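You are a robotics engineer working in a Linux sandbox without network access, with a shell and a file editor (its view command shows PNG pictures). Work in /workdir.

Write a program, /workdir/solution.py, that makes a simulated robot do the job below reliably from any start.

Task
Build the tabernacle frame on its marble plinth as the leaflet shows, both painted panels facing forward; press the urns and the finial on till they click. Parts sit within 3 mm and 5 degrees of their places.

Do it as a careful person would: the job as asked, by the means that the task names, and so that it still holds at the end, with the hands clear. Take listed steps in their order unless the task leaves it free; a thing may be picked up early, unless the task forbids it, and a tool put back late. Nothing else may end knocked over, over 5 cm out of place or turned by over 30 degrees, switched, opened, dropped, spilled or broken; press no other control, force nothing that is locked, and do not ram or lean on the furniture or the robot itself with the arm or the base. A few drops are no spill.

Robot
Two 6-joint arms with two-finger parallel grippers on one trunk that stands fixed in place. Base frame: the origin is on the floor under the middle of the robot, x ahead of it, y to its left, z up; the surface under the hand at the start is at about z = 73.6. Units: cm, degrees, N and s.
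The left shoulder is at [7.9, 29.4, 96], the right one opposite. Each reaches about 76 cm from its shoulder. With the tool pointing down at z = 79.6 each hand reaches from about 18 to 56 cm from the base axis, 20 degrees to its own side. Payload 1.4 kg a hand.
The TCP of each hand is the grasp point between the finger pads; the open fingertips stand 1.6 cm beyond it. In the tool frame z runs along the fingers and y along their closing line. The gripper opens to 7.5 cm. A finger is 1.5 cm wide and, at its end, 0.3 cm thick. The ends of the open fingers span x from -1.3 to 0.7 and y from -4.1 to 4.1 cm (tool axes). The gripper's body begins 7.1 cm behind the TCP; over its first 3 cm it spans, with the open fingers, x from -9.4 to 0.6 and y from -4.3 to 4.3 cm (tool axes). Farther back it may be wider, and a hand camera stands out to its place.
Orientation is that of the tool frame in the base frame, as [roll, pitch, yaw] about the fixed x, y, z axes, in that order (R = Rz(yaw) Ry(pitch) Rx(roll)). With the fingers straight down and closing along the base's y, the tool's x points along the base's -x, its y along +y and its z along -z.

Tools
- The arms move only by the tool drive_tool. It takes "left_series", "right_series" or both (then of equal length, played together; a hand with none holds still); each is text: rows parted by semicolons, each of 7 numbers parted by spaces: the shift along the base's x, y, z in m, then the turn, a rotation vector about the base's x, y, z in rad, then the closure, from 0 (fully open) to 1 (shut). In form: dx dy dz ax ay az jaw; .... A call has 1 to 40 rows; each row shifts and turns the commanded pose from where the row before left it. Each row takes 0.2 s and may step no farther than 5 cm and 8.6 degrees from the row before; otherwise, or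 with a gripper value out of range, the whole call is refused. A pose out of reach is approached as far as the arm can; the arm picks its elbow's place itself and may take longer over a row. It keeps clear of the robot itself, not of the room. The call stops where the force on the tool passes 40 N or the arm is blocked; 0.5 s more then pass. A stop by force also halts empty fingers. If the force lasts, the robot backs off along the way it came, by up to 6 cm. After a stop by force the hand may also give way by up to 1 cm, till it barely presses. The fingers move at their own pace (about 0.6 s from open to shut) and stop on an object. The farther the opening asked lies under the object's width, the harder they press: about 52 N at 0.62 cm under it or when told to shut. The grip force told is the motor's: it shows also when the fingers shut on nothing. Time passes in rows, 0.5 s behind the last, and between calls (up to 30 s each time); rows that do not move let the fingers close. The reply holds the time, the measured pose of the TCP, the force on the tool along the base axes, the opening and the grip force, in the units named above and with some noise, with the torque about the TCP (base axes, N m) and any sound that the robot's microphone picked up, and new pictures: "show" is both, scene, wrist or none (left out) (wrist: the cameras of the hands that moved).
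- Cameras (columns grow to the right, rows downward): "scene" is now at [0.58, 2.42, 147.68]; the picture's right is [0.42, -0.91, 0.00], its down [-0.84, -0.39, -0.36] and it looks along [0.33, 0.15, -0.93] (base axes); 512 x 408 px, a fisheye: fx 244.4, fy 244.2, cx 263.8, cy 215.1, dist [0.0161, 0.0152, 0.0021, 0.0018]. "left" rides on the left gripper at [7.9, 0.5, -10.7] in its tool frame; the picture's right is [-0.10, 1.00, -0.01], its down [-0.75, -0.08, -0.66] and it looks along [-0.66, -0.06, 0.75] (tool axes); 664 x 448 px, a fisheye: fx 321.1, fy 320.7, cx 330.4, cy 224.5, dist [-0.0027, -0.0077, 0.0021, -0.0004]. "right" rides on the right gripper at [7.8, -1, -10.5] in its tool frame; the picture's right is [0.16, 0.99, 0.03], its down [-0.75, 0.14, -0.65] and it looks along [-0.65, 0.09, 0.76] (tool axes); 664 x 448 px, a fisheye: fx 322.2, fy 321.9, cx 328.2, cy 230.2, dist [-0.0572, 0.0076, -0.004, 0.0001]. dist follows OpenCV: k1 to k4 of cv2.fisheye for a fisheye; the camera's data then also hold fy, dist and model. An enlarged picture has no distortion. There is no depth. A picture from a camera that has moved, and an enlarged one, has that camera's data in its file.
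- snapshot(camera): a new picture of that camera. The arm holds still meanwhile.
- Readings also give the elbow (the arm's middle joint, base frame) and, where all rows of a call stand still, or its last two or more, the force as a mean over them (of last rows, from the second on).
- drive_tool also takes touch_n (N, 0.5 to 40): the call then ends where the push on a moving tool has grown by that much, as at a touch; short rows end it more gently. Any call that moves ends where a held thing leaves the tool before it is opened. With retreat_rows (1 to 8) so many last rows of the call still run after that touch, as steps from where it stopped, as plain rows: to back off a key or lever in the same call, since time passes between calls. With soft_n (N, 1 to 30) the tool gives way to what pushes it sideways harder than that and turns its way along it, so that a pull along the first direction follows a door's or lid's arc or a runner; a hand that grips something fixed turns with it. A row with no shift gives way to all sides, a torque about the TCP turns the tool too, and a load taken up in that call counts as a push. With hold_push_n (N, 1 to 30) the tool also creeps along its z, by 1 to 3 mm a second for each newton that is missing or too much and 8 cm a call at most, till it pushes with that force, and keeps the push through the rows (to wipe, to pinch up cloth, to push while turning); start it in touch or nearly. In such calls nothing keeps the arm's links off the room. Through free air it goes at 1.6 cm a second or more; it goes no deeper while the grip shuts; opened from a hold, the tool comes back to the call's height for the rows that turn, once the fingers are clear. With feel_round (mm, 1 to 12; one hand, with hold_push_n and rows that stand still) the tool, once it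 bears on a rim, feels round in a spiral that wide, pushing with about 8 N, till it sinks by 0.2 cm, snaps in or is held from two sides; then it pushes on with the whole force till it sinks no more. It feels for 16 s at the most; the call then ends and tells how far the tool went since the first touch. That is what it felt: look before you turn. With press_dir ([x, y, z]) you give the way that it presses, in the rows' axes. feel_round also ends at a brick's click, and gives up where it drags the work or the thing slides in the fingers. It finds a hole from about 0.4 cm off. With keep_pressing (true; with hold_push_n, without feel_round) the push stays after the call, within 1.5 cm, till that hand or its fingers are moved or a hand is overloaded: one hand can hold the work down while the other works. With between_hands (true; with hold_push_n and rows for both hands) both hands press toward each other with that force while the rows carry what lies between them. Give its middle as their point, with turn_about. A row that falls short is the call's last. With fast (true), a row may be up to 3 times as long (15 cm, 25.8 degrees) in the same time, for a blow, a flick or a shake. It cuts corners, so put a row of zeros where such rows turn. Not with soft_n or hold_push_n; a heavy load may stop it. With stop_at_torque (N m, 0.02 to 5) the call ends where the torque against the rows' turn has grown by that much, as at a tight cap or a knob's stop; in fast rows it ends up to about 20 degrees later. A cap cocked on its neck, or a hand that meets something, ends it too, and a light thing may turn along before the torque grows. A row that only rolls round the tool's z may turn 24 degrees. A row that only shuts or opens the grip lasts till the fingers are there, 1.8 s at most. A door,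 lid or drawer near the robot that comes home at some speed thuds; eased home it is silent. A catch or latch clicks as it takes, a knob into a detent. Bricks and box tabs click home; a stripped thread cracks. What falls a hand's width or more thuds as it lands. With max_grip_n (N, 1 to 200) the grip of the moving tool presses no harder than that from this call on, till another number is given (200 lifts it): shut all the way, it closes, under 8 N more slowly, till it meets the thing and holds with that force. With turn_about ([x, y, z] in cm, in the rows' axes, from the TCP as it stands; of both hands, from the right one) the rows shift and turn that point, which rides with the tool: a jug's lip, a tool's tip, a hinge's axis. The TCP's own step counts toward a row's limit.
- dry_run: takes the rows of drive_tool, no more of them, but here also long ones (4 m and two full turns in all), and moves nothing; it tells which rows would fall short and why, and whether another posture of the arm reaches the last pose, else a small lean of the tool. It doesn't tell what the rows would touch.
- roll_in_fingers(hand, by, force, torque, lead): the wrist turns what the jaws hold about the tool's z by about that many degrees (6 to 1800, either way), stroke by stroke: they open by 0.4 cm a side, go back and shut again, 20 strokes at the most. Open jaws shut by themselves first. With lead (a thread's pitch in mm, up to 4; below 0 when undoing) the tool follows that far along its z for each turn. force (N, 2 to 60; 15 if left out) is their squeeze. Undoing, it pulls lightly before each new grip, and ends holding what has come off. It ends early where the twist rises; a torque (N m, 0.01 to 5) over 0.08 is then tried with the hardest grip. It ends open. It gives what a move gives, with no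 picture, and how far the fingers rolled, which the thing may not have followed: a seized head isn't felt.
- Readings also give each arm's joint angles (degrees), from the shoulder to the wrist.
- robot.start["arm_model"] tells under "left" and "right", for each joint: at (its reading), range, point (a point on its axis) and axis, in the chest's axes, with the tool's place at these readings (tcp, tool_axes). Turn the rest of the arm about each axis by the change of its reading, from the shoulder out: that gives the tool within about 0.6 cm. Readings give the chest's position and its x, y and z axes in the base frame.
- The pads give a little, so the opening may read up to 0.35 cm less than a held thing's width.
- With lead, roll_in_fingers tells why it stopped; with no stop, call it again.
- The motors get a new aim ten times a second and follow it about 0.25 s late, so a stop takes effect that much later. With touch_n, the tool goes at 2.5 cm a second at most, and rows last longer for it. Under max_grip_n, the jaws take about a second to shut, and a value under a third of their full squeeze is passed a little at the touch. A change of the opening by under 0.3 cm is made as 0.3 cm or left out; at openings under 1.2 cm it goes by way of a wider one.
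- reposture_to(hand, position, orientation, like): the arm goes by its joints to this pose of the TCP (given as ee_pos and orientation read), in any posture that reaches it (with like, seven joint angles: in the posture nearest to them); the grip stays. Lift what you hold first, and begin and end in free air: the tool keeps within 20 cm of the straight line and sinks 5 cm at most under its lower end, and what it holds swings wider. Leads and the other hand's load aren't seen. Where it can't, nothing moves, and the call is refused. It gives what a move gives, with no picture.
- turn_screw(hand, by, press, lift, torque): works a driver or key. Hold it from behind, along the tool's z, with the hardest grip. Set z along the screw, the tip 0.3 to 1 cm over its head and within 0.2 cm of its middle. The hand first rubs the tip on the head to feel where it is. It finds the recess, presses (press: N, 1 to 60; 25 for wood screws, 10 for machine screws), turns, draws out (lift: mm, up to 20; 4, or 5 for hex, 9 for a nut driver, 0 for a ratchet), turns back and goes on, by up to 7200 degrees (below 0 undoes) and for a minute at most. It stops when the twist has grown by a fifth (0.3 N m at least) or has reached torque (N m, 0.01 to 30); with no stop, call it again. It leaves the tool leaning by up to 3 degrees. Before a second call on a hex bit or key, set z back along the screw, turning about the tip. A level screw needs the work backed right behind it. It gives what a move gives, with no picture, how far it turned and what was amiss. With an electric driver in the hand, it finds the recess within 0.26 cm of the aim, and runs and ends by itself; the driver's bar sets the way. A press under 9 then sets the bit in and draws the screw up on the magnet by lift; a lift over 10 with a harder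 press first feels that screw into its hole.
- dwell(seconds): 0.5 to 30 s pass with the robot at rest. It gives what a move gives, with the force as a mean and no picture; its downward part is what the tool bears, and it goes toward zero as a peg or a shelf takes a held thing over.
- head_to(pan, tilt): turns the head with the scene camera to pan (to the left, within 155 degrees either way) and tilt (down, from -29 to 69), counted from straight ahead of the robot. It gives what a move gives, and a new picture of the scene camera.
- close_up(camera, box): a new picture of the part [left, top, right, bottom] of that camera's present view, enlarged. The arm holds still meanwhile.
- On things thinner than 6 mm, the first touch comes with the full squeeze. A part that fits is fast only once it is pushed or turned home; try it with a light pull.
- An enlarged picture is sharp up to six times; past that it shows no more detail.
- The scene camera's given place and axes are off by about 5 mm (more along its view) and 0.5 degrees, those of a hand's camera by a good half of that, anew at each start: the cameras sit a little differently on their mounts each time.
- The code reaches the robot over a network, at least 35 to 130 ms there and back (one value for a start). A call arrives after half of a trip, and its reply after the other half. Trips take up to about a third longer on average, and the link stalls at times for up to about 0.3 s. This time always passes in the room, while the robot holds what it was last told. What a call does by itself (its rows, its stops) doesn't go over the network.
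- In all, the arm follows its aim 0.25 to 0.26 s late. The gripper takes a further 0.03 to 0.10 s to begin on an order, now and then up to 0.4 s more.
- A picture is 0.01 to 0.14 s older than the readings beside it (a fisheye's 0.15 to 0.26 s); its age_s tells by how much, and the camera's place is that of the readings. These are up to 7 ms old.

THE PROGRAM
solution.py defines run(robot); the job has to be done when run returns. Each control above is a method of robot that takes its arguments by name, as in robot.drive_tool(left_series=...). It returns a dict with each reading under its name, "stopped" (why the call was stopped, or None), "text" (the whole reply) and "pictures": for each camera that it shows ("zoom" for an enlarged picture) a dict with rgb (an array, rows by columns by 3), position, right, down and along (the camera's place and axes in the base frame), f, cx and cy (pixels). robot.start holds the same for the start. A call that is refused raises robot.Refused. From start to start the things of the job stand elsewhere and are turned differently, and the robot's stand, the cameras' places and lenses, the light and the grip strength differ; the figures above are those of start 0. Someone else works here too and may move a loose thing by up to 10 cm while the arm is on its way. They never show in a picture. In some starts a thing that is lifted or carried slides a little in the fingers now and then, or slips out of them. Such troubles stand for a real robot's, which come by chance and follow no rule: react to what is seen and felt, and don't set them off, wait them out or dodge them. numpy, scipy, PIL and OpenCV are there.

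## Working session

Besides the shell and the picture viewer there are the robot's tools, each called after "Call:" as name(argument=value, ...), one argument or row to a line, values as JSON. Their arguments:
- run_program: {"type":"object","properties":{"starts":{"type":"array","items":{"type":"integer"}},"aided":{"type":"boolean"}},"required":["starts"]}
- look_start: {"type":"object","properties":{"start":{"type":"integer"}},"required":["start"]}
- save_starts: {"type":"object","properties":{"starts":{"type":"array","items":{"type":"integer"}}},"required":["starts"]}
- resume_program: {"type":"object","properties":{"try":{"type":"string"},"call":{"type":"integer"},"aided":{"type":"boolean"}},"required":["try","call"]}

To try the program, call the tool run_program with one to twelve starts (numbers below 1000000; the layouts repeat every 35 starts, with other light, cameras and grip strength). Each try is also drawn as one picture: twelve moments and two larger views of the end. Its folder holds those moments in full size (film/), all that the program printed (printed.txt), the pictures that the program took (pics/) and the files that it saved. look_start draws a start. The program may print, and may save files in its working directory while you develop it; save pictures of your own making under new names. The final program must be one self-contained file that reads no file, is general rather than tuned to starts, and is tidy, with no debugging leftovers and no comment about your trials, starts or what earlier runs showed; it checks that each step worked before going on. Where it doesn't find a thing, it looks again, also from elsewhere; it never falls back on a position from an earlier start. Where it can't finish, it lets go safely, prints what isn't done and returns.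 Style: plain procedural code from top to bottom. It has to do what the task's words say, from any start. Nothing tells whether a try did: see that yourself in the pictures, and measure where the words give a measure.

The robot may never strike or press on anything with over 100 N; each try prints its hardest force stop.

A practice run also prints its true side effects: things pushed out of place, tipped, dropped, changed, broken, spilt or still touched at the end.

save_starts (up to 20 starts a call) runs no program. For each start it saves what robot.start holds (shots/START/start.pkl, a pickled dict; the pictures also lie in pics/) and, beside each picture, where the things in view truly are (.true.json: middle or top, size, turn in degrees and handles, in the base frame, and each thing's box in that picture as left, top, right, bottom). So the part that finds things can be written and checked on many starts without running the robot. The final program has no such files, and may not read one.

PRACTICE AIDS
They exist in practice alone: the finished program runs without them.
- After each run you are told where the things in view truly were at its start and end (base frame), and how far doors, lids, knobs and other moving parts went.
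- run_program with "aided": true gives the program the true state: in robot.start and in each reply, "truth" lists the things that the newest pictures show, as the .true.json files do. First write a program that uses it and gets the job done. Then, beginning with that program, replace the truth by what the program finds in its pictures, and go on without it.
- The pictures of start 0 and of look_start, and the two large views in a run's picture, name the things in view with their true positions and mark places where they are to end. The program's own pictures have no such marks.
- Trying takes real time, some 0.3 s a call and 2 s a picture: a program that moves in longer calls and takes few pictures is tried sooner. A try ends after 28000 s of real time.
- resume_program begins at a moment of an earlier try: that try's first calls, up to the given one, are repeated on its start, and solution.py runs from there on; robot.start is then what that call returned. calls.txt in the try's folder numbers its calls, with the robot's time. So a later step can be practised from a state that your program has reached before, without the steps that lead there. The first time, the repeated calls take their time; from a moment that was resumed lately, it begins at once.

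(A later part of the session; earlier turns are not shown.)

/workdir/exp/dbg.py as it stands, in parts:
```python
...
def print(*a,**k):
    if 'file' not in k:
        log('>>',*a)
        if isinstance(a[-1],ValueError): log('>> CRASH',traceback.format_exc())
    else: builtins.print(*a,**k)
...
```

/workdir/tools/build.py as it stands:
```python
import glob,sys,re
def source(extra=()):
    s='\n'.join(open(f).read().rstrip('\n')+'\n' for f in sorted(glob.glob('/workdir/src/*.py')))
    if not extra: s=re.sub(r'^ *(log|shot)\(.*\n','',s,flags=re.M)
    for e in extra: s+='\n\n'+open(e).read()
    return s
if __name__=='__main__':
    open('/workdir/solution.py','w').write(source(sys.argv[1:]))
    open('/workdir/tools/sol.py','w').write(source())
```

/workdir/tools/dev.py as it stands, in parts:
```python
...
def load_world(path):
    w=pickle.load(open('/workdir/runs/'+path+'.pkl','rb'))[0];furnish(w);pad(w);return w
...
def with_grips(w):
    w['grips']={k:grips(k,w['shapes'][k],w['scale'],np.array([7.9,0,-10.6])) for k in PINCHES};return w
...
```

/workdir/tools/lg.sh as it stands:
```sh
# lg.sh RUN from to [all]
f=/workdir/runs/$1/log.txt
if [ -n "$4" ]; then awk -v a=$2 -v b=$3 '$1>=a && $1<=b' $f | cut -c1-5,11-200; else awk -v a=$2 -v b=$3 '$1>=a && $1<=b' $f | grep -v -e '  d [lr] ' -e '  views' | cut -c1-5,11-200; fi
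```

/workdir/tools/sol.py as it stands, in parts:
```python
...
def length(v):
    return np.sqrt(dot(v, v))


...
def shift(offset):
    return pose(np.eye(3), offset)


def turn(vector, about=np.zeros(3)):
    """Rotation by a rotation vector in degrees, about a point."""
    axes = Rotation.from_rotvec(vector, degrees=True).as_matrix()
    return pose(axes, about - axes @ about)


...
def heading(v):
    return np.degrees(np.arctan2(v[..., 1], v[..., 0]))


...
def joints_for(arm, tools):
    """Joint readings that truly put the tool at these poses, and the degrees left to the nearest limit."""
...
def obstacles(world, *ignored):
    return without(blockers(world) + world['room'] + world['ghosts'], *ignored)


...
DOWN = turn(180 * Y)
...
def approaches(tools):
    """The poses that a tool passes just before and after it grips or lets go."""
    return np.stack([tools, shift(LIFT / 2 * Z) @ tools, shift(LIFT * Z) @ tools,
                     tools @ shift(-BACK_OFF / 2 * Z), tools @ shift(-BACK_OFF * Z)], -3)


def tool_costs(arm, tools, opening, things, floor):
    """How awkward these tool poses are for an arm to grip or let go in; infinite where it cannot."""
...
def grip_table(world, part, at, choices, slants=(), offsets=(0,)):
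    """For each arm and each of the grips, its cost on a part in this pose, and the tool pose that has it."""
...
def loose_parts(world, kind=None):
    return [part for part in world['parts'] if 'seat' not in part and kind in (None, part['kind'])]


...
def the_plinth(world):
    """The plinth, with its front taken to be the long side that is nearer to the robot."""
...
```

```bash
cd /workdir && cat src/30_camera.py && cat src/70_look.py
```

```text
# ---------------------------------------------------------------- pictures

# Brightness and two hues; the hues weigh more, as shadows leave them alone.
TONES = np.float32([[0.22, 0.22, 0.22], [1.0, -1.0, 0.0], [0.5, 0.5, -1.0]]).T


def camera_pose(picture):
    axes = np.stack([picture['right'], picture['down'], picture['along']], 1)
    return pose(Rotation.from_matrix(axes).as_matrix(), picture['position'])


def make_view(picture, camera, balls=np.zeros((0, 4))):
    """A picture made ready for fitting. The camera is a dict that holds its pose; the balls stand for the arms."""
    rgb = cv2.GaussianBlur(picture['rgb'].astype(np.float32), (0, 0), 0.8) + 30
    return {'camera': camera, 'balls': balls, 'size': np.array(rgb.shape[1::-1]), 'dist': picture.get('dist'),
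            'focal': np.array([picture['f'], picture.get('fy', picture['f'])]),
            'centre': np.array([picture['cx'], picture['cy']]) - 0.5, 'rgb': rgb, 'tones': np.log(rgb) @ TONES}


def mosaic(tiles, focal=950):
    """One picture from enlarged pictures that share their camera's axes."""
    corners = np.array([(np.outer((0, 1), t['rgb'].shape[1::-1]) - [t['cx'], t['cy']]) * focal / t['f'] for t in tiles])
    low = corners[:, 0].min(0)
    size = (corners[:, 1].max(0) - low).astype(int)
    total = np.zeros((size[1], size[0], 4), np.float32)
    for tile, corner in zip(tiles, corners[:, 0] - low):
        ratio = focal / tile['f']
        feather = np.outer(*(np.bartlett(n) for n in tile['rgb'].shape[:2]))[..., None]
        total += cv2.warpAffine(np.dstack([tile['rgb'] * feather, feather]).astype(np.float32),
                                np.c_[ratio * np.eye(2), corner + (ratio - 1) / 2], size)
    return dict(tiles[0], rgb=total[..., :3] / np.maximum(total[..., 3:], 1e-9), f=focal, cx=-low[0], cy=-low[1])


def eye_of(view):
    return view['camera']['pose'][:3, 3]


def lens_stretch(view, off):
    return 1 + sum(k * np.minimum(off, 1.3) ** (2 * n + 2) for n, k in enumerate(view['dist']))


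def project(view, points):
    local = moved(inverse(view['camera']['pose']), points)
    if view['dist'] is None:
        flat = local[..., :2] / np.maximum(local[..., 2:], 1e-3)
    else:
        off = np.arctan2(length(local[..., :2]), local[..., 2])
        flat = unit(local[..., :2]) * (off * lens_stretch(view, off))[..., None]
    return view['centre'] + view['focal'] * flat


def sight_lines(view, pixels):
    flat = (np.asarray(pixels) - view['centre']) / view['focal']
    if view['dist'] is not None:
        off = bent = length(flat)
        for _ in range(4):
            off = bent / lens_stretch(view, off)
        flat = unit(flat) * np.tan(np.minimum(off, 1.5))[..., None]
    return unit(flat @ view['camera']['pose'][:3, :2].T + view['camera']['pose'][:3, 2])


def on_level(view, pixels, z):
    """Where the sight lines through the pixels meet a height."""
    lines = sight_lines(view, pixels)
    return eye_of(view) + lines * (z - eye_of(view)[2]) / np.minimum(lines[..., 2:], -0.01)


def in_frame(view, pixels, border=3):
    inside = ((pixels > border) & (pixels < view['size'] - 1 - border)).all(-1)
    if view['dist'] is not None:
        inside &= length((pixels - view['centre']) / view['focal']) < 0.98
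    return inside


def sample(image, pixels):
    flat = pixels.reshape(-1, 2).astype(np.float32)
    padded = np.resize(flat, (len(flat) // 1024 + 1, 1024, 2)) if len(flat) else np.zeros((1, 1, 2), np.float32)
    values = cv2.remap(image, padded, None, cv2.INTER_LINEAR, borderMode=cv2.BORDER_REPLICATE)
    return values.reshape(-1, *image.shape[2:])[:len(flat)].reshape(pixels.shape[:-1] + image.shape[2:])


def hidden(eye, points, things, balls):
    """Which of the points have one of the things or balls between them and the eye."""
    far = length(points - eye)
    rays = (points - eye) / far[:, None]

    def shadowed(spheres):
        middles, radii = spheres[:, :3] - eye, spheres[:, 3]
        depth = rays @ middles.T
        return (dot(middles, middles) - depth ** 2 < radii ** 2) & (depth - radii < far[:, None]) & (depth > -radii)

    covered = shadowed(balls[length(balls[:, :3] - eye) > balls[:, 3] + 1.5] + [0, 0, 0, 0.2]).any(1)
    spheres = np.array([[*middle_of(thing), thing['shape']['radius']] for thing in things]).reshape(-1, 4)
    for thing, near in zip(things, shadowed(spheres).T):
        near = np.flatnonzero(near & ~covered)
        if len(near):
            normals, offsets = thing['shape']['planes'][..., :3], thing['shape']['planes'][..., 3]
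            outside = normals @ ((eye - thing['pose'][:3, 3]) @ thing['pose'][:3, :3]) + offsets - thing.get('halo', 0)
            rate = normals @ (rays[near] @ thing['pose'][:3, :3]).T + 1e-12
            meet = -outside[..., None] / rate
            enter = np.where(rate < 0, meet, 0.0).max(1)
            leave = np.where(rate > 0, meet, np.inf).min(1)
            covered[near] = (np.minimum(leave, far[near]) - enter > 0.08).any(0)
    return covered


def middle_of(thing):
    return moved(thing['pose'], thing['shape']['middle'])


def visible(view, points, things):
    """The numbers of those points that a view shows."""
    keep = np.flatnonzero(in_frame(view, project(view, points)))
    return keep[~hidden(eye_of(view), points[keep], things, view['balls'])] if len(keep) else keep


def contour(thing, eye):
    """Points, tangents and weights of the edges that a thing turns to an eye, and the way out of its outline."""
    eye = moved(inverse(thing['pose']), eye)
    point, tangent, first, second, bevel = np.split(thing['shape']['edges'], [3, 6, 9, 12], 1)
    sight = unit(eye - point)
    facing = np.sort([dot(first, sight), dot(second, sight)], 0)
    between, across = unit(first + second), unit(np.cross(tangent, sight))
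    outline = facing[0] < 0
    across = across * (np.sign(dot(across, between)) * outline)[:, None]
    point = point + bevel * np.where(outline[:, None], across, between)
    bend = dot(first, second)
    weight = np.where(outline | (bend > 0.999), 1.0, 0.3 * (bend < 0.75)) * (facing[1] > 0.12)
    in_shade = np.minimum(first @ thing['pose'][2, :3], second @ thing['pose'][2, :3]) < -0.9
    weight *= np.where((np.abs(facing[0]) < 0.06) | in_shade, 0.3, 1)
    points, tangents, weights, ways_out = [point], [tangent], [weight], [across]
    centre, radius, outward, upward = np.split(thing['shape']['flanks'], [3, 4, 5], 1)
    level = (eye - centre) * [1, 1, 0]
    cosine = (radius - upward * (eye - centre)[:, 2:] / outward) / length(level)[:, None]
    for side in (-1, 1):
        out = cosine * unit(level) + side * np.sqrt(np.maximum(1 - cosine ** 2, 0)) * np.cross(Z, unit(level))
        points.append(centre + radius * out)
        tangents.append(outward * Z - upward * out)
        weights.append(1.0 * (np.abs(cosine[:, 0]) < 0.9))
        ways_out.append(outward * out + upward * Z)
    weights = np.concatenate(weights)
    shown, axes = np.flatnonzero(weights), thing['pose'][:3, :3]
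    return (moved(thing['pose'], np.vstack(points)[shown]), np.vstack(tangents)[shown] @ axes.T, weights[shown],
            np.vstack(ways_out)[shown] @ axes.T)


def seen_contour(view, thing, things):
    found = contour(thing, eye_of(view))
    keep = visible(view, found[0], things)
    return [column[keep] for column in found]


def seen_skin(view, thing, things):
    """Points and paints of the surface that a view shows."""
    skin = thing['shape']['skin']
    points, normals = moved(thing['pose'], skin[:, :3]), skin[:, 3:6] @ thing['pose'][:3, :3].T
    facing = np.flatnonzero((dot(normals, unit(eye_of(view) - points)) > 0.3) & (skin[:, 6] != PLAIN))
    keep = facing[visible(view, points[facing], things)]
    return points[keep], skin[keep, 6].astype(int)


def pixel_normals(view, points, tangents):
    pixels = project(view, points)
    along = unit(project(view, points + 0.01 * tangents) - pixels)
    return pixels, along[:, ::-1] * [1, -1]


def edge_candidates(view, pixels, normals, reach, count=4):
    """Offsets along each normal at which the picture has an edge running the right way, and their strengths."""
    steps = np.arange(-reach - 2, reach + 3)
    along = normals[:, ::-1] * [1, -1]
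    line = pixels[:, None] + steps[:, None] * normals[:, None]
    before, on, after = (sample(view['rgb'], line + k * along[:, None]) for k in (-1.5, 0, 1.5))
    profile = (before + on + after) / 3
    slope = (profile[:, 2:] - profile[:, :-2]) / 2
    left, peak, right, sideways = (length(change / profile[:, 2:-2] @ TONES) for change in
                                   (slope[:, :-2], slope[:, 1:-1], slope[:, 2:], (after - before)[:, 2:-2] / 3))
    vertex = 0.5 * (right - left) / np.maximum(2 * peak - left - right, 1e-6)
    strength = np.where((np.abs(vertex) < 0.75) & (peak > 0.012) & (peak > 1.5 * sideways), peak, 0)
    strength[:, 1:][strength[:, :-1] > 0] = 0
    offset = steps[2:-2] + vertex * (strength > 0)
    top = np.argsort(-strength, 1)[:, :count]
    return np.take_along_axis(offset, top, 1), np.take_along_axis(strength, top, 1)


def edge_field(view, blur):
    """Edge directions as doubled angles, nearly independent of contrast."""
    fields = view.setdefault('fields', {})
    if blur not in fields:
        gx, gy = (cv2.Sobel(view['tones'], cv2.CV_32F, 1 - k, k, scale=1 / 8) for k in range(2))
        xx, yy, xy = dot(gx, gx), dot(gy, gy), dot(gx, gy)
        fields[blur] = cv2.GaussianBlur(np.dstack([xx - yy, 2 * xy]) / (xx + yy + 0.03 ** 2)[..., None], (0, 0), blur)
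    return fields[blur]


def best_shift(view, found, blur, reach):
    """How well a contour covers the edges when best shifted, by up to so many pixels, and that shift."""
    points, tangents, weights = (column[::len(column) // 300 + 1] for column in found[:3])
    pixels, normals = pixel_normals(view, points, tangents)
    doubled = np.stack([normals[:, 0] ** 2 - normals[:, 1] ** 2, 2 * normals[:, 0] * normals[:, 1]], 1)
    count = int(reach / blur) + 1
    shifts = blur * np.mgrid[-count:count + 1, -count:count + 1].reshape(2, -1).T
    scores = np.einsum('snk,nk->s', sample(edge_field(view, blur), pixels + shifts[:, None]), doubled * weights[:, None])
    scores = scores / (weights.sum() + 5) - 1e-4 * length(shifts)
    return scores.max(), shifts[scores.argmax()]


def best(entries):
    return max(entries, key=lambda entry: entry[0])

# ---------------------------------------------------------------- looking

DOWN = turn(180 * Y)
ATTITUDES = np.array([turn(-tilt * Y) @ turn(swing * X) @ DOWN @ turn(roll * Z) for tilt in range(-15, 91, 15)
                      for swing in range(-50, 51, 25) for roll in range(-100, 101, 25)])


def enlarged(world, name, view, points, least=20):
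    """A picture of the square that holds these points in a camera's view."""
    pixels = project(view, points)
    half = min(max(np.ptp(pixels, axis=0).max() / 2, least), view['size'].min() / 2 - 1)
    centre = np.clip((pixels.min(0) + pixels.max(0)) / 2, half, view['size'] - half)
    box = [int(v) for v in (*(centre - half), *(centre + half))]
    return world['robot'].close_up(camera=name, box=box)['pictures']['zoom']


def survey(world, level):
    """The whole work top, in enlarged pictures of the scene camera."""
    spots = [(30, y) for y in (58, 29, 4, -20, -45)] + [(66, y) for y in (56, 23, -8, -40)]
    tiles = [enlarged(world, 'scene', world['overview'], [(*spot, level)], 55) for spot in spots]
    return make_view(mosaic(tiles), world['scene'], robot_balls(world))


def landmarks(world, *ignored):
    return without(world['parts'] + [world['mat'], world['racks']], *ignored, *(arm['held'] for arm in world['arms']))


def screens(world, arm):
    """What hides things from a hand's camera; the held part is taken wider, lest its edges pass for theirs."""
    return [dict(thing, halo=0.2) if thing is arm['held'] else thing for thing in blockers(world)]


def without_fingers(balls):
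    return balls[balls[:, 3] > FINGER[:, 3].max()]


def glance(world, part, things):
    """An enlarged view of a part from the scene camera, in a list that is empty if the part is hidden."""
    camera, balls, middle = dict(world['scene']), without_fingers(robot_balls(world)), middle_of(part)
    if seen_contour(dict(world['overview'], balls=balls), part, things)[2].sum() < 20:
        return []
    around = middle + (part['shape']['radius'] + 3) * compass(4) @ camera['pose'][:3, :3].T
    view = make_view(mosaic([enlarged(world, 'scene', world['overview'], around, 35)], 1200), camera, balls)
    fit([view], landmarks(world, part), things, [freedom([camera], middle, 0.1, 0.1)], (0.15, 0.1, 0.07, 0.04))
    return [view]


def locate_hand(world, arm, picture, ignored=()):
    """Find where a hand's camera truly was, from the known things in its picture, and learn from that."""
    arm['trim'] = np.eye(4)
    joints = solve_joints(arm, camera_pose(picture) @ inverse(arm['mount']))[0]
    expected = true_links(arm, joints)[-1] @ true_mount(arm)
    camera = {'grey': arm['grey']}
    view, own_balls = make_view(picture, camera), arm_balls(arm, joints, arm['width'])
    targets, things = landmarks(world, *ignored), screens(world, arm)

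    def put_camera(at):
        camera['pose'] = at
        view['balls'] = np.vstack([placed_balls(at @ inverse(expected), own_balls),
                                   present_balls(other_arm(world, arm))])

    least_doubt, tried = max(1.2 * 0.6 ** len(arm['sightings']), 0.2), [(0.55, expected, np.eye(6))]
    for doubt, swings in ((least_doubt, (9, 3) if least_doubt > 0.2 else ()), (0.6, ()), (0.8, (5, 2))):
        put_camera(expected)
        for degrees in swings:
            swing_into_line(view, targets, things, degrees * doubt)
            put_camera(camera['pose'])
        free = freedom([camera], eye_of(view), 1.5 * doubt, 3 * doubt)
        spreads = np.geomspace(1.5 * doubt, 0.05, 10 if doubt > 0.2 else 6)
        certainty = inverse(fit([view], targets, things, [free], spreads)) - 0.999 * np.eye(6)
        noise = 4 * free['basis'] @ inverse(certainty) @ free['basis'].T
        matched, shown = agreement([view], targets, things)
        tried.append((matched * (shown > 100) - 0.03 * (doubt != least_doubt), camera['pose'], noise))
        if best(tried)[0] > 0.72:
            break
    view['matched'], seen, noise = best(tried)
    model_noise = np.diag(np.repeat([0.6, 0.016], 3) * least_doubt) ** 2
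    belief = model_noise @ inverse(model_noise + noise)
    step = belief @ np.append((seen - expected)[:3, 3], np.radians(turn_between(expected, seen)))
    put_camera(shift(step[:3]) @ turn(np.degrees(step[3:]), expected[:3, 3]) @ expected)
    view['play'] = np.linalg.cholesky(belief @ noise)
    if seen is not expected:
        weight = inverse(np.linalg.cholesky(noise + np.diag(np.repeat([0.04, 0.0015], 3) ** 2)))
        arm['sightings'].append({'pose': seen, 'joints': joints, 'weight': weight})
        calibrate(arm)
    return view


def camera_freedom(view, *riders):
    """The play that is left in the pose of a hand's camera."""
    return {'members': [view['camera'], *riders], 'centre': eye_of(view), 'basis': view['play']}


def look(world, arm, ignored=()):
    """A view from a hand; afterwards the hand's pose agrees with it."""
    picture = world['robot'].snapshot(camera=arm['name'])['pictures'][arm['name']]
    view = locate_hand(world, arm, picture, ignored)
    arm['read'] = camera_pose(picture) @ inverse(arm['mount'])
    arm['joints'] = solve_joints(arm, arm['read'])[0]
    trim_to(arm, view['camera'])
    return view


def trim_to(arm, camera):
    arm['trim'] = camera['pose'] @ inverse(tool_pose(arm) @ true_mount(arm)) @ arm['trim']
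    carry_along(arm)


def viewpoint(world, arm, points, distances, cost, margin=2.0, ignored=()):
    """The cheapest joint angles from which the hand's camera shows the points, with that cost."""
    centre, mount = points.mean(0), true_mount(arm)
    tools = shift(centre) @ turn(heading(centre - arm['foot']) * Z) @ ATTITUDES
    tools = np.vstack([tools @ shift(-moved(mount, far * unit(Z - 0.3 * Y))) for far in distances])
    joints, room = joints_for(arm, tools)
    usable = (room > 8) & (wrist_reach(arm, joints) > 10)
    joints, eyes = joints[usable], (tools[usable] @ mount)[:, :3, 3]
    costs, found = cost(joints, eyes), [(np.inf, None)]
    for k in np.argsort(costs):
        if costs[k] > found[-1][0]:
            break
        balls = np.vstack([arm_balls(arm, joints[k], arm['width']), present_balls(other_arm(world, arm))])
        total = costs[k] + 10 * hidden(eyes[k], points, without(blockers(world), *ignored), balls).mean()
        if total < found[-1][0] and clearance(world, arm, joints[[k]], margin + 1) > margin:
            found.append((total, joints[k]))
    return found[-1]


def learn_arm(world, arm):
    """Look at the parts from several unlike postures, to learn how the arm differs from its readings."""
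    for _ in range(12):
        if len(arm['sightings']) >= 7:
            return
        middles = np.array([middle_of(part) for part in world['parts']])
        known = np.array([s['joints'] for s in arm['sightings']] + [arm['joints']])
        step = 45 + 20 * len(arm['sightings'])

        def novelty(joints, eyes):
            return np.abs(cdist(joints * [2, 1, 1, 1, 1, 0.6], known * [2, 1, 1, 1, 1, 0.6]).min(1) - step) / 10

        spots = moved(world['mat']['pose'], [(x, -10, 3) for x in (-28, -10, 10, 28)])
        spots = [spot for spot in spots if (length(middles - spot) < 22).sum() > 2]
        cost, joints = min((viewpoint(world, arm, spot[None], (26, 33, 40), novelty, 3.5) for spot in spots),
                           key=lambda entry: entry[0])
        if joints is None:
            break
        travel(world, arm, joints, 3.5)
        look(world, arm)
    raise Setback('the %s hand cannot find its bearings' % arm['name'])


def learn_scale(world):
    """The pictures leave the size of the world open; the arms' known lengths settle it."""
    eye = world['scene']['pose'][:3, 3]

    def misses(values):
        grown = [[dict(s, pose=shift(values[0] * (s['pose'][:3, 3] - eye)) @ s['pose']) for s in arm['sightings']]
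                 for arm in world['arms']]
        return np.concatenate([values[:1] / 0.02, *map(misfits, world['arms'], values[1:].reshape(2, -1), grown)])

    for arm in world['arms']:
        arm['trim'] = np.eye(4)
    guess = np.concatenate([[0], *(arm['errors'] for arm in world['arms'])])
    rescale(world, 1 + least_squares(misses, guess, x_scale='jac', ftol=1e-4).x[0])
    for arm in world['arms']:
        calibrate(arm)
```

```bash
cd /workdir/tools && cat > t.py <<'EOF'
from dev import *
for path in ['043_start62/w0326','041_start97/w0302','035_start62/w0051']:
    try: w=with_grips(load_world(path))
    except Exception as e: print(path,e);continue
    w['failures']=[]
    p=loose_parts(w,'landscape')[0]
    print(path,p['pose'][:3,3],'yaw',heading(p['pose'][:3,0]),'plinth',the_plinth(w)['pose'][:3,3],heading(the_plinth(w)['pose'][:3,0]),'mat',w['mat']['pose'][:3,3],heading(w['mat']['pose'][:3,0]),'wall',w['wall'],w['scale'])
    for a in w['arms']: print(a['name'],a['foot'],length((p['pose'][:3,3]-a['foot'])[:2]),heading(p['pose'][:3,3]-a['foot']))
    for name,ww in (('all',w),('noparts',dict(w,parts=[p])),('noroom',dict(w,room=w['room'][:2])),('noeasel',dict(w,fixtures=[w['fixtures'][0],w['fixtures'][2]]))):
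        c,t=grip_table(ww,p,p['pose'],w['grips']['landscape'])
        print('  ',name,c.min(1),np.isfinite(c).sum(1))
EOF
python t.py; ls ../runs/043_start62 | head -30; sed -n 1,160p ../src/60_arm.py
```

```text
043_start62/w0326 [ 61.21 -17.02  74.62] yaw -86.57193596477553 plinth [47.13 12.68 74.62] -71.51629996401448 mat [56.29 13.97 74.62] -87.16178983127688 wall 60.35 0.9465468646808968
left [ 6.   30.   96.02] 72.51554939230839 -40.42050780841328
right [  6.   -30.    96.02] 56.7122637293837 13.232349020922456
   all [inf inf] [0 0]
   noparts [16.41   inf] [1 0]
   noroom [inf inf] [0 0]
   noeasel [inf inf] [0 0]
041_start97/w0302 [ 61.07 -16.19  74.57] yaw -86.02670648822495 plinth [46.55 13.25 74.57] -70.61709030321782 mat [55.62 14.68 74.57] -86.30388891184433 wall 60.35 0.9425827175256263
left [ 6.   29.99 96.  ] 71.86389194394214 -39.98243964153295
right [  6.   -30.01  96.  ] 56.773740302928324 14.092424727775692
   all [26.16   inf] [1 0]
   noparts [15.1  inf] [1 0]
   noroom [26.16   inf] [1 0]
   noeasel [26.16   inf] [1 0]
035_start62/w0051 [Errno 2] No such file or directory: '/workdir/runs/035_start62/w0051.pkl'
calls.txt
film
film.png
k0051.pkl
k0054.pkl
k0057.pkl
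k0059.pkl
k0065.pkl
k0069.pkl
k0078.pkl
k0080.pkl
k0083.pkl
k0090.pkl
k0093.pkl
k0096.pkl
k0099.pkl
k0107.pkl
k0110.pkl
k0113.pkl
k0118.pkl
k0121.pkl
k0124.pkl
k0127.pkl
k0130.pkl
k0133.pkl
k0142.pkl
k0146.pkl
k0149.pkl
k0155.pkl
k0159.pkl

# ---------------------------------------------------------------- arms
# An arm's true pose differs from its readings. The model of that difference has 23 numbers: shift and turn
# of the foot, six joint offsets, four sags, shift and turn of the camera's mount, and reach lost at full stretch.
# What the latest picture shows beyond that model is the trim, which holds till the arm travels on.

ERROR_SPREAD = np.repeat([2.5, 1.5, 3.0, 0.4, 0.3, 0.4, 0.5], [3, 3, 6, 4, 3, 3, 1])
STIFFNESS = np.repeat([122, 17.5], 3)  # N cm per degree
FULL_OPENING = 7.5


def make_arm(start, name):
    model = start['arm_model'][name]
    real = length(np.array(model['axis'])) > 0.5
    point, axis, at = (np.array(model[key])[real] for key in ('point', 'axis', 'at'))
    tool_axes = np.array(model['tool_axes'])
    upper, fore = point[2] - point[1], point[3] - point[2]
    drop = point[4] - point[3] - dot(point[4] - point[3], axis[4]) * axis[4]
    arm = {'name': name, 'side': np.sign(axis[0][2]), 'limits': np.array(model['range'])[real],
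           'foot': np.array([*point[0][:2], point[1][2]]) + start['chest position'],
           'links': [length((point[1] - point[0])[:2]), length(upper), length(fore), length(drop)],
           'crook': at[2] - angle(upper, fore), 'tip': tool_axes @ (model['tcp'] - point[3] - drop),
           'errors': 0 * ERROR_SPREAD, 'trim': np.eye(4), 'sightings': [], 'held': None, 'pressed': None,
           'opening': FULL_OPENING, 'grey': np.zeros(2, np.float32)}
    read_arm(arm, start)
    arm['aim'] = arm['read']
    arm['mount'] = inverse(arm['read']) @ camera_pose(start['pictures'][name])
    return arm


def read_arm(arm, reply):
    name = arm['name']
    axes = Rotation.from_euler('xyz', reply[name + '_orientation'], degrees=True).as_matrix()
    arm['read'] = pose(axes, reply[name + '_ee_pos'])
    arm['joints'] = solve_joints(arm, arm['read'])[0]
    arm['width'] = reply[name + '_grip_width']
    arm['force'] = np.array(reply.get(name + '_mean force', reply[name + '_wrist_force']))
    carry_along(arm)


def carry_along(arm):
    if arm['held']:
        arm['held']['pose'] = tool_pose(arm) @ arm['held']['in_hand']


def hinge(offset, axis, degrees):
    """Poses that shift and then turn about a coordinate axis, one for each angle."""
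    matrix = np.tile(shift(offset), np.shape(degrees) + (1, 1))
    i, j = (axis + 1) % 3, (axis + 2) % 3
    matrix[..., i, i] = matrix[..., j, j] = np.cos(np.radians(degrees))
    matrix[..., j, i] = np.sin(np.radians(degrees))
    matrix[..., i, j] = -matrix[..., j, i]
    return matrix


def link_poses(arm, joints):
    """Poses of the six links and of the tool, as the readings would give them."""
    (out, upper, fore, drop), side, q = arm['links'], arm['side'], np.moveaxis(joints, -1, 0)
    steps = [hinge(arm['foot'], 2, side * q[0]), hinge(out * X, 1, q[1]), hinge(upper * Z, 1, q[2] - arm['crook']),
             hinge(fore * Z, 1, q[3] + arm['crook']), hinge(drop * Z, 0, side * (q[4] - 90)),
             hinge(0 * Z, 2, side * q[5]), shift(arm['tip'])]
    return list(itertools.accumulate(steps, np.matmul))


def solve_joints(arm, tools):
    """Joint angles at which the readings give these tool poses, and the cosine of the elbow's bend."""
    (out, upper, fore, drop), side = arm['links'], arm['side']
    x, z = tools[..., :3, 0], tools[..., :3, 2]
    wrist = tools[..., :3, 3] - tools[..., :3, :3] @ arm['tip'] - arm['foot']
    radial = unit(wrist * [1, 1, 0])
    swing = np.arcsin(np.clip(dot(z, np.cross(Z, radial)), -1, 1))
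    pitch = np.pi - np.arctan2(dot(z, radial), -z[..., 2])
    far, high = dot(wrist, radial) - out - drop * np.sin(pitch), wrist[..., 2] - drop * np.cos(pitch)
    stretch = (far ** 2 + high ** 2 - upper ** 2 - fore ** 2) / (2 * upper * fore)
    bend = np.arccos(np.clip(stretch, -1, 1))
    shoulder = np.arctan2(far, high) - np.arctan2(fore * np.sin(bend), upper + fore * np.cos(bend))
    elbow = bend + np.radians(arm['crook'])
    unrolled = radial * np.cos(pitch)[..., None] - Z * np.sin(pitch)[..., None]
    roll = np.arctan2(dot(np.cross(unrolled, x), z), dot(unrolled, x))
    joints = [side * np.radians(heading(radial)), shoulder, elbow, pitch - shoulder - elbow,
              np.pi / 2 - side * swing, side * roll]
    return np.degrees(np.stack(joints, -1)), stretch


def joint_errors(arm, joints, errors):
    links = link_poses(arm, joints)
    weight = links[5][..., :3, 3] + 4 * links[5][..., :3, 2]
    wrong = np.zeros(np.shape(joints)) + errors[6:12]
    for k, axis, lever in ((1, 1, 30), (2, 1, 30), (3, 1, 12), (4, 0, 12)):
        torque = np.cross(weight - links[k][..., :3, 3], -Z)
        wrong[..., k] += errors[11 + k] * dot(torque, links[k][..., :3, axis]) / lever
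    return wrong


def foot_error(arm, errors):
    return arm['trim'] @ shift(errors[:3]) @ turn(errors[3:6], arm['foot'])


def least_bend(joints, errors):
    """A foot that seems to stand forward lends a straight arm no reach: the elbow seems to keep this much bend."""
    lost = (0.48 * errors[9] + errors[22]) * np.cos(np.radians(joints[..., 0]))
    return 22.6 * np.sqrt(np.maximum(lost, 1e-6))


def with_bend(arm, joints, bend):
    return joints + np.multiply.outer(bend + arm['crook'] - joints[..., 2], [0, -0.5, 1, -0.5, 0, 0])


def true_links(arm, joints, errors=None):
    errors = arm['errors'] if errors is None else errors
    foot, least = foot_error(arm, errors), least_bend(joints, errors)
    bend = np.maximum(joints[..., 2] - arm['crook'], least / np.sqrt(2))
    seeming = with_bend(arm, joints, np.hypot(bend, least ** 2 / bend / 2))
    return [foot @ link for link in link_poses(arm, seeming + joint_errors(arm, joints, errors))]


def true_mount(arm, errors=None):
    errors = arm['errors'] if errors is None else errors
    return arm['mount'] @ shift(errors[16:19]) @ turn(errors[19:22])


def tool_pose(arm):
    return true_links(arm, arm['joints'])[-1]


def joints_for(arm, tools):
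    """Joint readings that truly put the tool at these poses, and the degrees left to the nearest limit."""
    joints, stretch = solve_joints(arm, inverse(foot_error(arm, arm['errors'])) @ tools)
    joints = joints - joint_errors(arm, joints - arm['errors'][6:12], arm['errors'])
    seeming, least = np.maximum(joints[..., 2] - arm['crook'], 0), least_bend(joints, arm['errors'])
    spare = np.sqrt(np.maximum(seeming ** 2 - least ** 2, 0))
    joints = with_bend(arm, joints, (np.hypot(seeming, least) + spare) / 2)
    room = np.minimum(joints - arm['limits'][:, 0], arm['limits'][:, 1] - joints).min(-1)
    return joints, np.where(stretch < 1, np.minimum(room, spare - 8), -90)


def overdrive(arm, joints, points, force=-Z):
    """Degrees by which the joints' command must lead for a point of the hand to exert a force."""
    torques = [dot(np.cross(points - link[..., :3, 3], force), link[..., :3, axis]) * (1 if axis == 1 else arm['side'])
               for link, axis in zip(true_links(arm, joints), (2, 1, 1, 1, 0, 2))]
    return np.stack(torques, -1) / STIFFNESS


def misfits(arm, errors, sightings):
    """How far the model's camera poses lie from those that the pictures gave, in units of their noise.

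    Sightings from much the same posture count as one.
    """
    seen, joints, weights = (np.array([s[key] for s in sightings]) for key in ('pose', 'joints', 'weight'))
    model = true_links(arm, joints, errors)[-1] @ true_mount(arm, errors)
    turns = Rotation.from_matrix(seen[:, :3, :3] @ model[:, :3, :3].transpose(0, 2, 1)).as_rotvec()
    misses = np.einsum('nij,nj->ni', weights, np.hstack([seen[:, :3, 3] - model[:, :3, 3], turns]))
    discount = (1 + dot(misses, misses) / 16) ** 0.3 * np.sqrt((cdist(joints, joints) < 12).sum(1))
    return np.append(misses / discount[:, None], errors / ERROR_SPREAD)


def calibrate(arm):
    arm['trim'] = np.eye(4)
    arm['errors'] = least_squares(lambda errors: misfits(arm, errors, arm['sightings']), arm['errors'],
                                  x_scale=ERROR_SPREAD, ftol=1e-3).x
```

View /workdir/runs/043_start62/film.png

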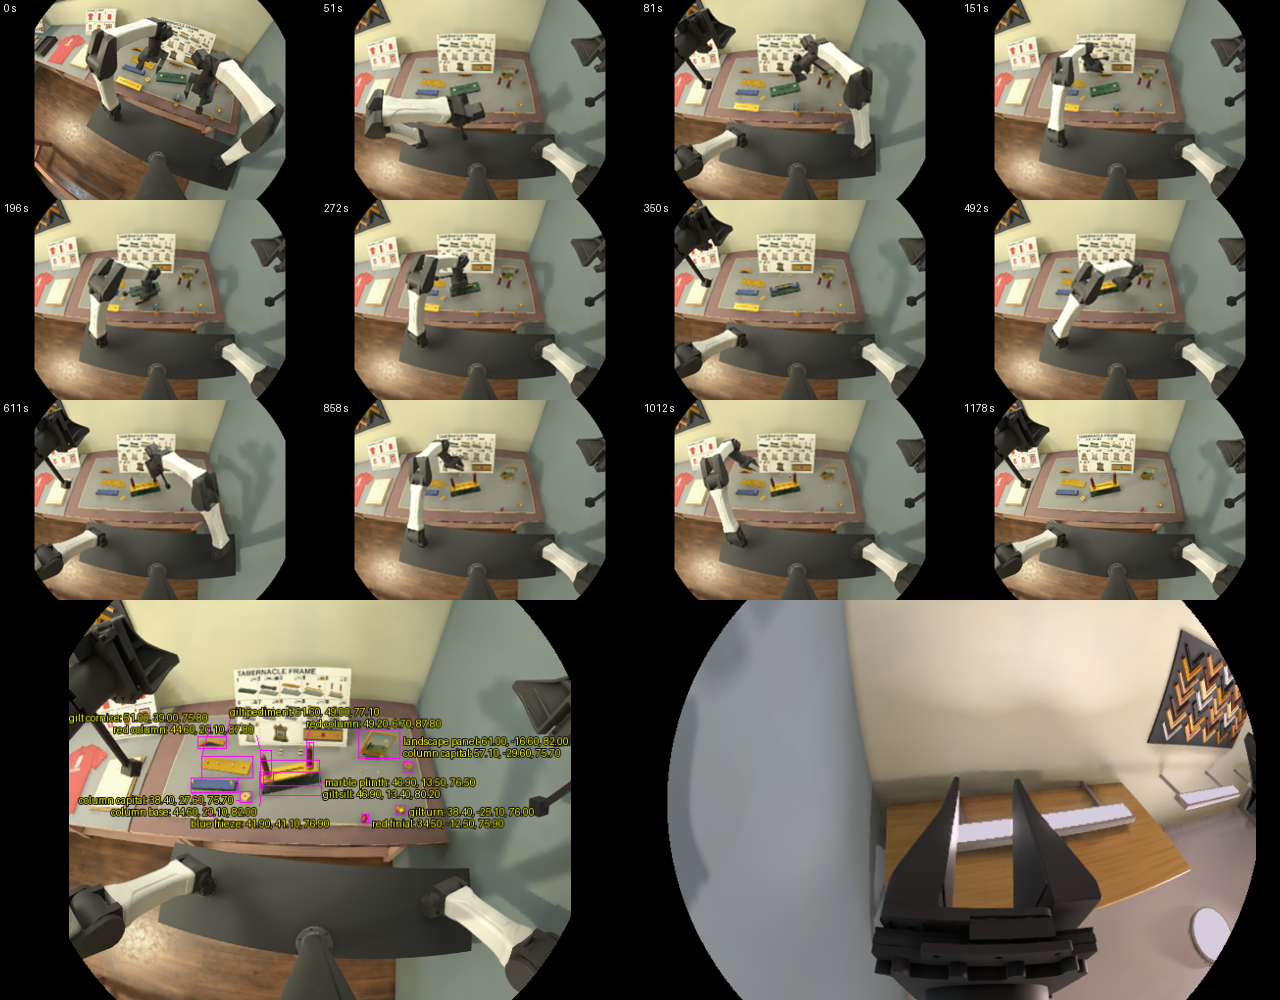

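```bash
cd /workdir/tools && ls -d ../runs/*_start{27,62,97,31,66,101} 2>/dev/null; grep "dump landscape" ../runs/035_start62/log.txt | head -1; cat > t.py <<'EOF'
from dev import *
for path in ['043_start62/w0326','041_start97/w0302']:
    w=with_grips(load_world(path))
    w['failures']=[]
    p=loose_parts(w,'landscape')[0];s=w['scale'];a=w['arms'][0]
    print(path)
    for name,ww in (('noparts',dict(w,parts=[p])),('all',w)):
      things=obstacles(ww,p,w['table'],w['mat'])
      for x,z in ((-3.8,11.7),(-4.3,12.1),(-4.3,10),(-3.8,8)):
        tools=np.array([p['pose']@shift([x*s,0,z*s])@turn(-sl*Y)@turn(sp*Z)@DOWN@shift(-1.25*Z) for sp in (0,180) for sl in range(55,105,5)])
        c=tool_costs(a,tools,2.8,things,74).reshape(2,-1)
        r=joints_for(a,approaches(tools))[1].min(1).reshape(2,-1)
        k=r.max(1).argmax()
        print(name,x,z,c[k].round(),r[k].round(),joints_for(a,tools[k*10+5])[0].round())
EOF
python t.py
```

```text
../runs/010_start27
../runs/033_start27
../runs/033_start31
../runs/035_start62
../runs/040_start66
../runs/041_start101
../runs/041_start97
../runs/043_start62
 328  559s dump landscape
043_start62/w0326
noparts -3.8 11.7 [inf inf inf inf inf 16. 14. 17. inf inf] [-90. -90. -90.  -8.  -8.   5.  14.  15.  10.  -8.] [ 25.  74.  46. -16.  28. -19.]
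noparts -4.3 12.1 [inf inf inf inf inf 14. 13. 16. inf inf] [-90. -90. -90.  -8.  -8.   8.  17.  18.  13.  -3.] [ 25.  72.  48. -16.  27. -20.]
noparts -4.3 10 [inf inf inf inf inf 13. 16. inf inf inf] [-90. -90. -90.  -8.  -8.  10.  15.  15.   8.  -8.] [ 25.  75.  48. -18.  27. -20.]
noparts -3.8 8 [inf inf inf inf inf inf inf inf inf inf] [-90. -90. -90.  -8.  -8.   5.  10.   8.  -8.  -8.] [ 25.  79.  44. -19.  28. -19.]
all -3.8 11.7 [inf inf inf inf inf inf inf inf inf inf] [-90. -90. -90.  -8.  -8.   5.  14.  15.  10.  -8.] [ 25.  74.  46. -16.  28. -19.]
all -4.3 12.1 [inf inf inf inf inf 19. inf inf inf inf] [-90. -90. -90.  -8.  -8.   8.  17.  18.  13.  -3.] [ 25.  72.  48. -16.  27. -20.]
all -4.3 10 [inf inf inf inf inf inf inf inf inf inf] [-90. -90. -90.  -8.  -8.  10.  15.  15.   8.  -8.] [ 25.  75.  48. -18.  27. -20.]
all -3.8 8 [inf inf inf inf inf inf inf inf inf inf] [-90. -90. -90.  -8.  -8.   5.  10.   8.  -8.  -8.] [ 25.  79.  44. -19.  28. -19.]
041_start97/w0302
noparts -3.8 11.7 [inf inf inf inf inf 15. 14. inf inf inf] [-90. -90. -90.  -8.  -8.   6.  15.  16.  11.  -8.] [ 25.  74.  46. -15.  27. -20.]
noparts -4.3 12.1 [inf inf inf inf inf 13. 14. 16. inf inf] [-90. -90. -90.  -8.  -8.   9.  18.  18.  14.   1.] [ 25.  72.  48. -16.  27. -20.]
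noparts -4.3 10 [inf inf inf inf inf 13. inf inf inf inf] [-90. -90. -90.  -8.  -8.  11.  16.  16.  10.  -8.] [ 25.  75.  48. -18.  27. -20.]
noparts -3.8 8 [inf inf inf inf inf inf inf inf inf inf] [-90. -90. -90.  -8.  -8.   7.  11.  10.  -7.  -8.] [ 25.  79.  45. -19.  27. -20.]
all -3.8 11.7 [inf inf inf inf inf 26. inf inf inf inf] [-90. -90. -90.  -8.  -8.   6.  15.  16.  11.  -8.] [ 25.  74.  46. -15.  27. -20.]
all -4.3 12.1 [inf inf inf inf inf 16. inf inf inf inf] [-90. -90. -90.  -8.  -8.   9.  18.  18.  14.   1.] [ 25.  72.  48. -16.  27. -20.]
all -4.3 10 [inf inf inf inf inf inf inf inf inf inf] [-90. -90. -90.  -8.  -8.  11.  16.  16.  10.  -8.] [ 25.  75.  48. -18.  27. -20.]
all -3.8 8 [inf inf inf inf inf inf inf inf inf inf] [-90. -90. -90.  -8.  -8.   7.  11.  10.  -7.  -8.] [ 25.  79.  45. -19.  27. -20.]
```

```bash
cd /workdir/tools && bash lg.sh 041_start97 302 395 | cut -c1-170 | head -90
```

```text
 302     seen [0.91 0.59 0.61 0.44] [0.01 0.02 0.01] [-0.01  0.02 -0.  ] 1 1
 302  dump landscape
 304    look right [ 14.  23. 155. -72.  90.  52.] m0.85 d0.04 a0.12
 305  == landscape 32 left True w0.9 tilt 70 70
 307    look left [ 24.  61.  56.   2.  33. -32.] m0.78 d0.29 a0.26
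 310    look left [ 27.  72.  39.   6.  36. -29.] m0.76 d1.04 a0.74
 313      draw 1.5 [0.12 0.09 0.31] 0.99
 314      draw 2.0 [ 0.31 -0.03  0.83] 0.99
 315      draw 2.5 [0.38 0.11 1.16] 0.99
 316      draw 3.0 [ 0.24 -0.1   1.53] 0.99
 317      draw 3.5 [ 0.24 -0.44  2.78] 0.93
 320    look left [ 27.  77.  25.  14.  35. -30.] m0.77 d1.43 a1.37
 321    held landscape m0.96 [ 0.01  0.01 -0.02] [-0.39  8.2  -0.35] w 0.87
 324    look left [ -4.  10. 129. -13.  16. -42.] m0.84 d0.07 a0.27
 325    held landscape m0.97 [-0.37  0.02 -0.13] [0.17 0.11 0.21] w 0.87
 326  >> Setback: the grip on the landscape no longer suits its seat
 329    look left [ -4.   7. 125.  -7.  16. -42.] m0.85 d0.05 a0.22
 330    held landscape m0.97 [ 0. -0.  0.] [0. 0. 0.] w 0.87
 333    look left [ 49.  47.  91. -41.  76.  -7.] m0.92 d0.09 a0.11
 334    held landscape m0.98 [ 0. -0. -0.] [ 0. -0.  0.] w 0.87
 341    look left [ 49.  44. 105. -52.  76.  -5.] m0.84 d0.16 a0.12
 351    find [] [] missing []
 351  dump landscape
 351  == landscape 15 left True w0.9 tilt 50 50
 353    look left [50. 46. 70.  9. 79. -9.] m0.92 d0.16 a0.13
 358    look left [51. 58. 55. 12. 79. -9.] m0.92 d0.14 a0.03
 365    look left [51. 59. 46. 21. 79. -9.] m0.92 d0.27 a0.20
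 366    held landscape m0.98 [0.02 0.02 0.  ] [-0.26 -0.06 -0.24] w 0.87
 369    look left [  5.  11. 106.  31.  41. -58.] m0.89 d0.04 a0.27
 370    held landscape m0.98 [0. 0. 0.] [-0. -0. -0.] w 0.87
 372    look left [  5.  13. 109.  29.  41. -58.] m0.87 d0.02 a0.15
 373    held landscape m0.98 [-0.  0.  0.] [-0.  0. -0.] w 0.87
 375    look left [  5.  13. 110.  26.  42. -59.] m0.89 d0.02 a0.17
 376    held landscape m0.94 [0. 0. 0.] [-0. -0. -0.] w 0.87
 376      hov [0. 0. 0.] [0.05 0.05 0.1 ] [-0.  -0.4  0.2] sight -73
 377      low -0.05 [ 0.13 -0.04  0.7 ] [-0.2 -0.2  0.2] [2. 2. 7.]
 380    look left [  5.  14. 110.  26.  42. -59.] m0.89 d0.04 a0.18
 381    held landscape m0.91 [-0. -0. -0.] [-0. -0. -0.] w 0.87
 381      hov [ 0.05 -0.15  0.  ] [ 0.01  0.17 -0.16] [ 0.4 -0.2 -0. ] sight -73
 383    look left [  5.  13. 110.  27.  42. -59.] m0.88 d0.06 a0.23
 384    held landscape m0.94 [ 0. -0.  0.] [ 0. -0.  0.] w 0.87
 384      hov [ 0.05 -0.15  0.  ] [-0.02  0.16  0.07] [-0.  -0.1  0.2] sight -73
 386    look left [  5.  13. 110.  27.  42. -59.] m0.88 d0.03 a0.19
 387    held landscape m0.98 [0. 0. 0.] [-0. -0. -0.] w 0.87
 387      hov [ 0.05 -0.15  0.  ] [-0.08 -0.    0.09] [ 0.3 -0.1 -0. ] sight -73
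 388      low -0.05 [ 0.11 -0.21  0.07] [ 0.1 -0.3 -0.1] [0. 0. 1.]
 389      low -0.40 [ 0.2  -0.24  0.02] [ 0.  -0.5 -0.1] [-0.  1.  2.]
 394    look left [  1.  11. 108.  35.  40. -64.] m0.84 d0.10 a0.10
 395     seen [0.86 0.35 0.1  0.09 0.2  0.07] [ 0.02 -0.06 -0.  ] [ 0.01  0.08 -0.25] 1 1
 395  dump capital
 395  == capital 8 left True w2.8 tilt 10 10
```

```bash
cd /workdir && cat tools/allplan.sh && time bash tools/allplan.sh > /tmp/ap_a.txt 2>&1; cat /tmp/ap_a.txt
```

```text
cd /workdir; export OMP_NUM_THREADS=1 OPENBLAS_NUM_THREADS=1; (python tools/tplan.py $(seq 0 17) > /tmp/a.txt &  sleep 3; python tools/tplan.py $(seq 18 34) > /tmp/b.txt; wait); cat /tmp/a.txt /tmp/b.txt
 0: l3 l2 rp7 l2 l5 r5 l2 r2 r+l1 l5 r4 l2 l3 l/11 - l10 - 8s
 1: l2 l2 r4 l2 l4 (land)r+rp13 l2 r2 l2 l4 r5 l3 l3 l4 - r7 - 10s
 2: l4 l3 rp7 l1 l5 r4 r2 r1 r2 l7 - l2 l2 l/7 - l10 r+l4 10s
 3: l+r3 r4 r2 l+r2 r6 r5 r3 r3 r3 r5 r2 l+r3 l+r3 lp16 - l15 - 12s
 4: l3 l2 r2 l2 l4 l5 l2 r3 r2 l6 r3 l3 l7 l/14 - r+l5 - 10s
 5: l2 l2 l3 l1 l4 l5 l2 r3 l6 l2 l3 l2 l2 l/13 - r13 - 9s
 6: l/+l2 l3 lp10 l1 r6 r6 r2 r2 r+l2 l2 l5 l2 l3 l/15 - r6 - 8s
 7: r+l2 l2 r2 l3 r6 r5 r4 r2 r2 l11 - r5 l+r4 l+r5 - r6 r5 9s
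 8: l+r4 l2 r3 l2 l4 r5 r3 r3 r7 r10 r7 l5 l5 l5 - r+l3 - 10s
 9: l/17 l3 r3 l1 r7 r7 r3 r2 r+l2 l3 l2 l3 l3 l6 - r13 - 8s
10: l3 l2 l2 l1 r+l4 rp28 l3 r3 r6 l6 r+r4 l+r8 lp13 lp18 - l5 - 16s
11: l2 l2 l2 l1 l4 r7 l2 l2 l6 r+l2 r+l2 l2 l2 l3 - r+l2 - 8s
12: r7 r3 r4 r1 r5 rp14 r2 r2 r+r2 r3 r2 r4 l6 r5 - r+l5 - 9s
13: l11 l2 r3 l2 l5 (land)r+rp/51 r3 r2 r+l2 l3 l3 l3 l3 l4 - r+r6 - 12s
14: l2 l2 l2 l10 l4 l6 l2 l2 l+l2 l2 l/9 l2 l3 lp16 - r+l7 - 9s
15: l/+l2 l2 l3 l3 l5 r7 r3 r3 r+l1 r7 r10 l2 l3 l5 - r9 - 9s
16: (capi)l+l+r2 r3 r4 l1 l4 r4 r2 r2 r2 l2 r2 l4 l5 l4 - r10 - 6s
17: r+r2 r2 rp/21 l2 l5 r6 r2 r2 r+l2 r7 r7 l4 l5 l5 - r6 - 6s
18: l3 l2 r2 l1 l4 r8 l3 r2 r2 l3 r3 l3 l4 l4 - r+l4 - 11s
19: l5 r4 r4 l1 l4 r4 r1 r1 r1 l2 r2 l2 l2 l3 - l/18 - 6s
20: l/+l3 r4 rp9 l1 l4 r9 r3 l3 r+l1 l2 r+l2 l2 lp15 l5 - r+r5 - 9s
21: l7 l3 r2 l1 l5 rp/27 r3 r1 r2 r4 r2 l6 l4 l8 - r12 - 13s
22: l6 l2 r2 l1 l5 l5 l3 r3 r+l1 r+l2 r7 l3 l4 l6 - r6 - 10s
23: l/+l4 rp9 (land)r+rp/34 l2 l5 r6 r4 r3 r+l5 l7 r/12 lp23 lp14 lp16 - r+l4 - 17s
24: l3 l2 l2 l3 l5 r7 l3 r2 r+l1 l3 r7 l3 l3 l5 - r+l4 - 12s
25: r+l2 l2 rp8 l2 l6 r5 l3 r3 r+r4 l6 r3 l+r4 r8 lp16 - r22 - 9s
26: (urn)l+l7 l2 l2 l5 l6 - l2 l2 l+l1 l3 l9 l6 l5 l8 - l4 l6 18s
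27: l+l2 l2 - l2 l5 l6 l3 r2 r/+l2 l3 r8 l3 l4 lp16 - r11 r+r5 13s
28: l2 l2 r3 l1 l6 r9 l2 r2 r3 l6 r3 l7 l+r5 l+r6 - l/16 - 8s
29: l3 l4 rp8 l1 l4 r5 l3 r2 r+l1 r+l2 r4 l2 l7 l3 - r17 - 7s
30: r+r3 r4 r2 l2 r6 rp20 r2 r2 r2 l3 l4 l4 l4 l/14 - r20 - 6s
31: l+l2 l2 r2 l2 l5 (land)r+r6 r3 r2 r3 l7 r3 l8 l+r4 lp17 - l10 - 13s
32: r+r2 r3 rp6 r2 r5 r5 r2 r2 r2 l4 r5 l4 l5 lp16 - r8 - 6s
33: (urn)r+l+l2 l2 r6 l3 l5 l6 l3 r3 r6 l7 r8 lp23 l+lp13 lp16 - r12 - 9s
34: l5 l3 r3 l6 l4 r5 l3 r3 l4 l2 - l2 l3 l3 - r8 l/13 8s
real	3m7.502s
user	5m42.995s
sys	0m16.834s
```

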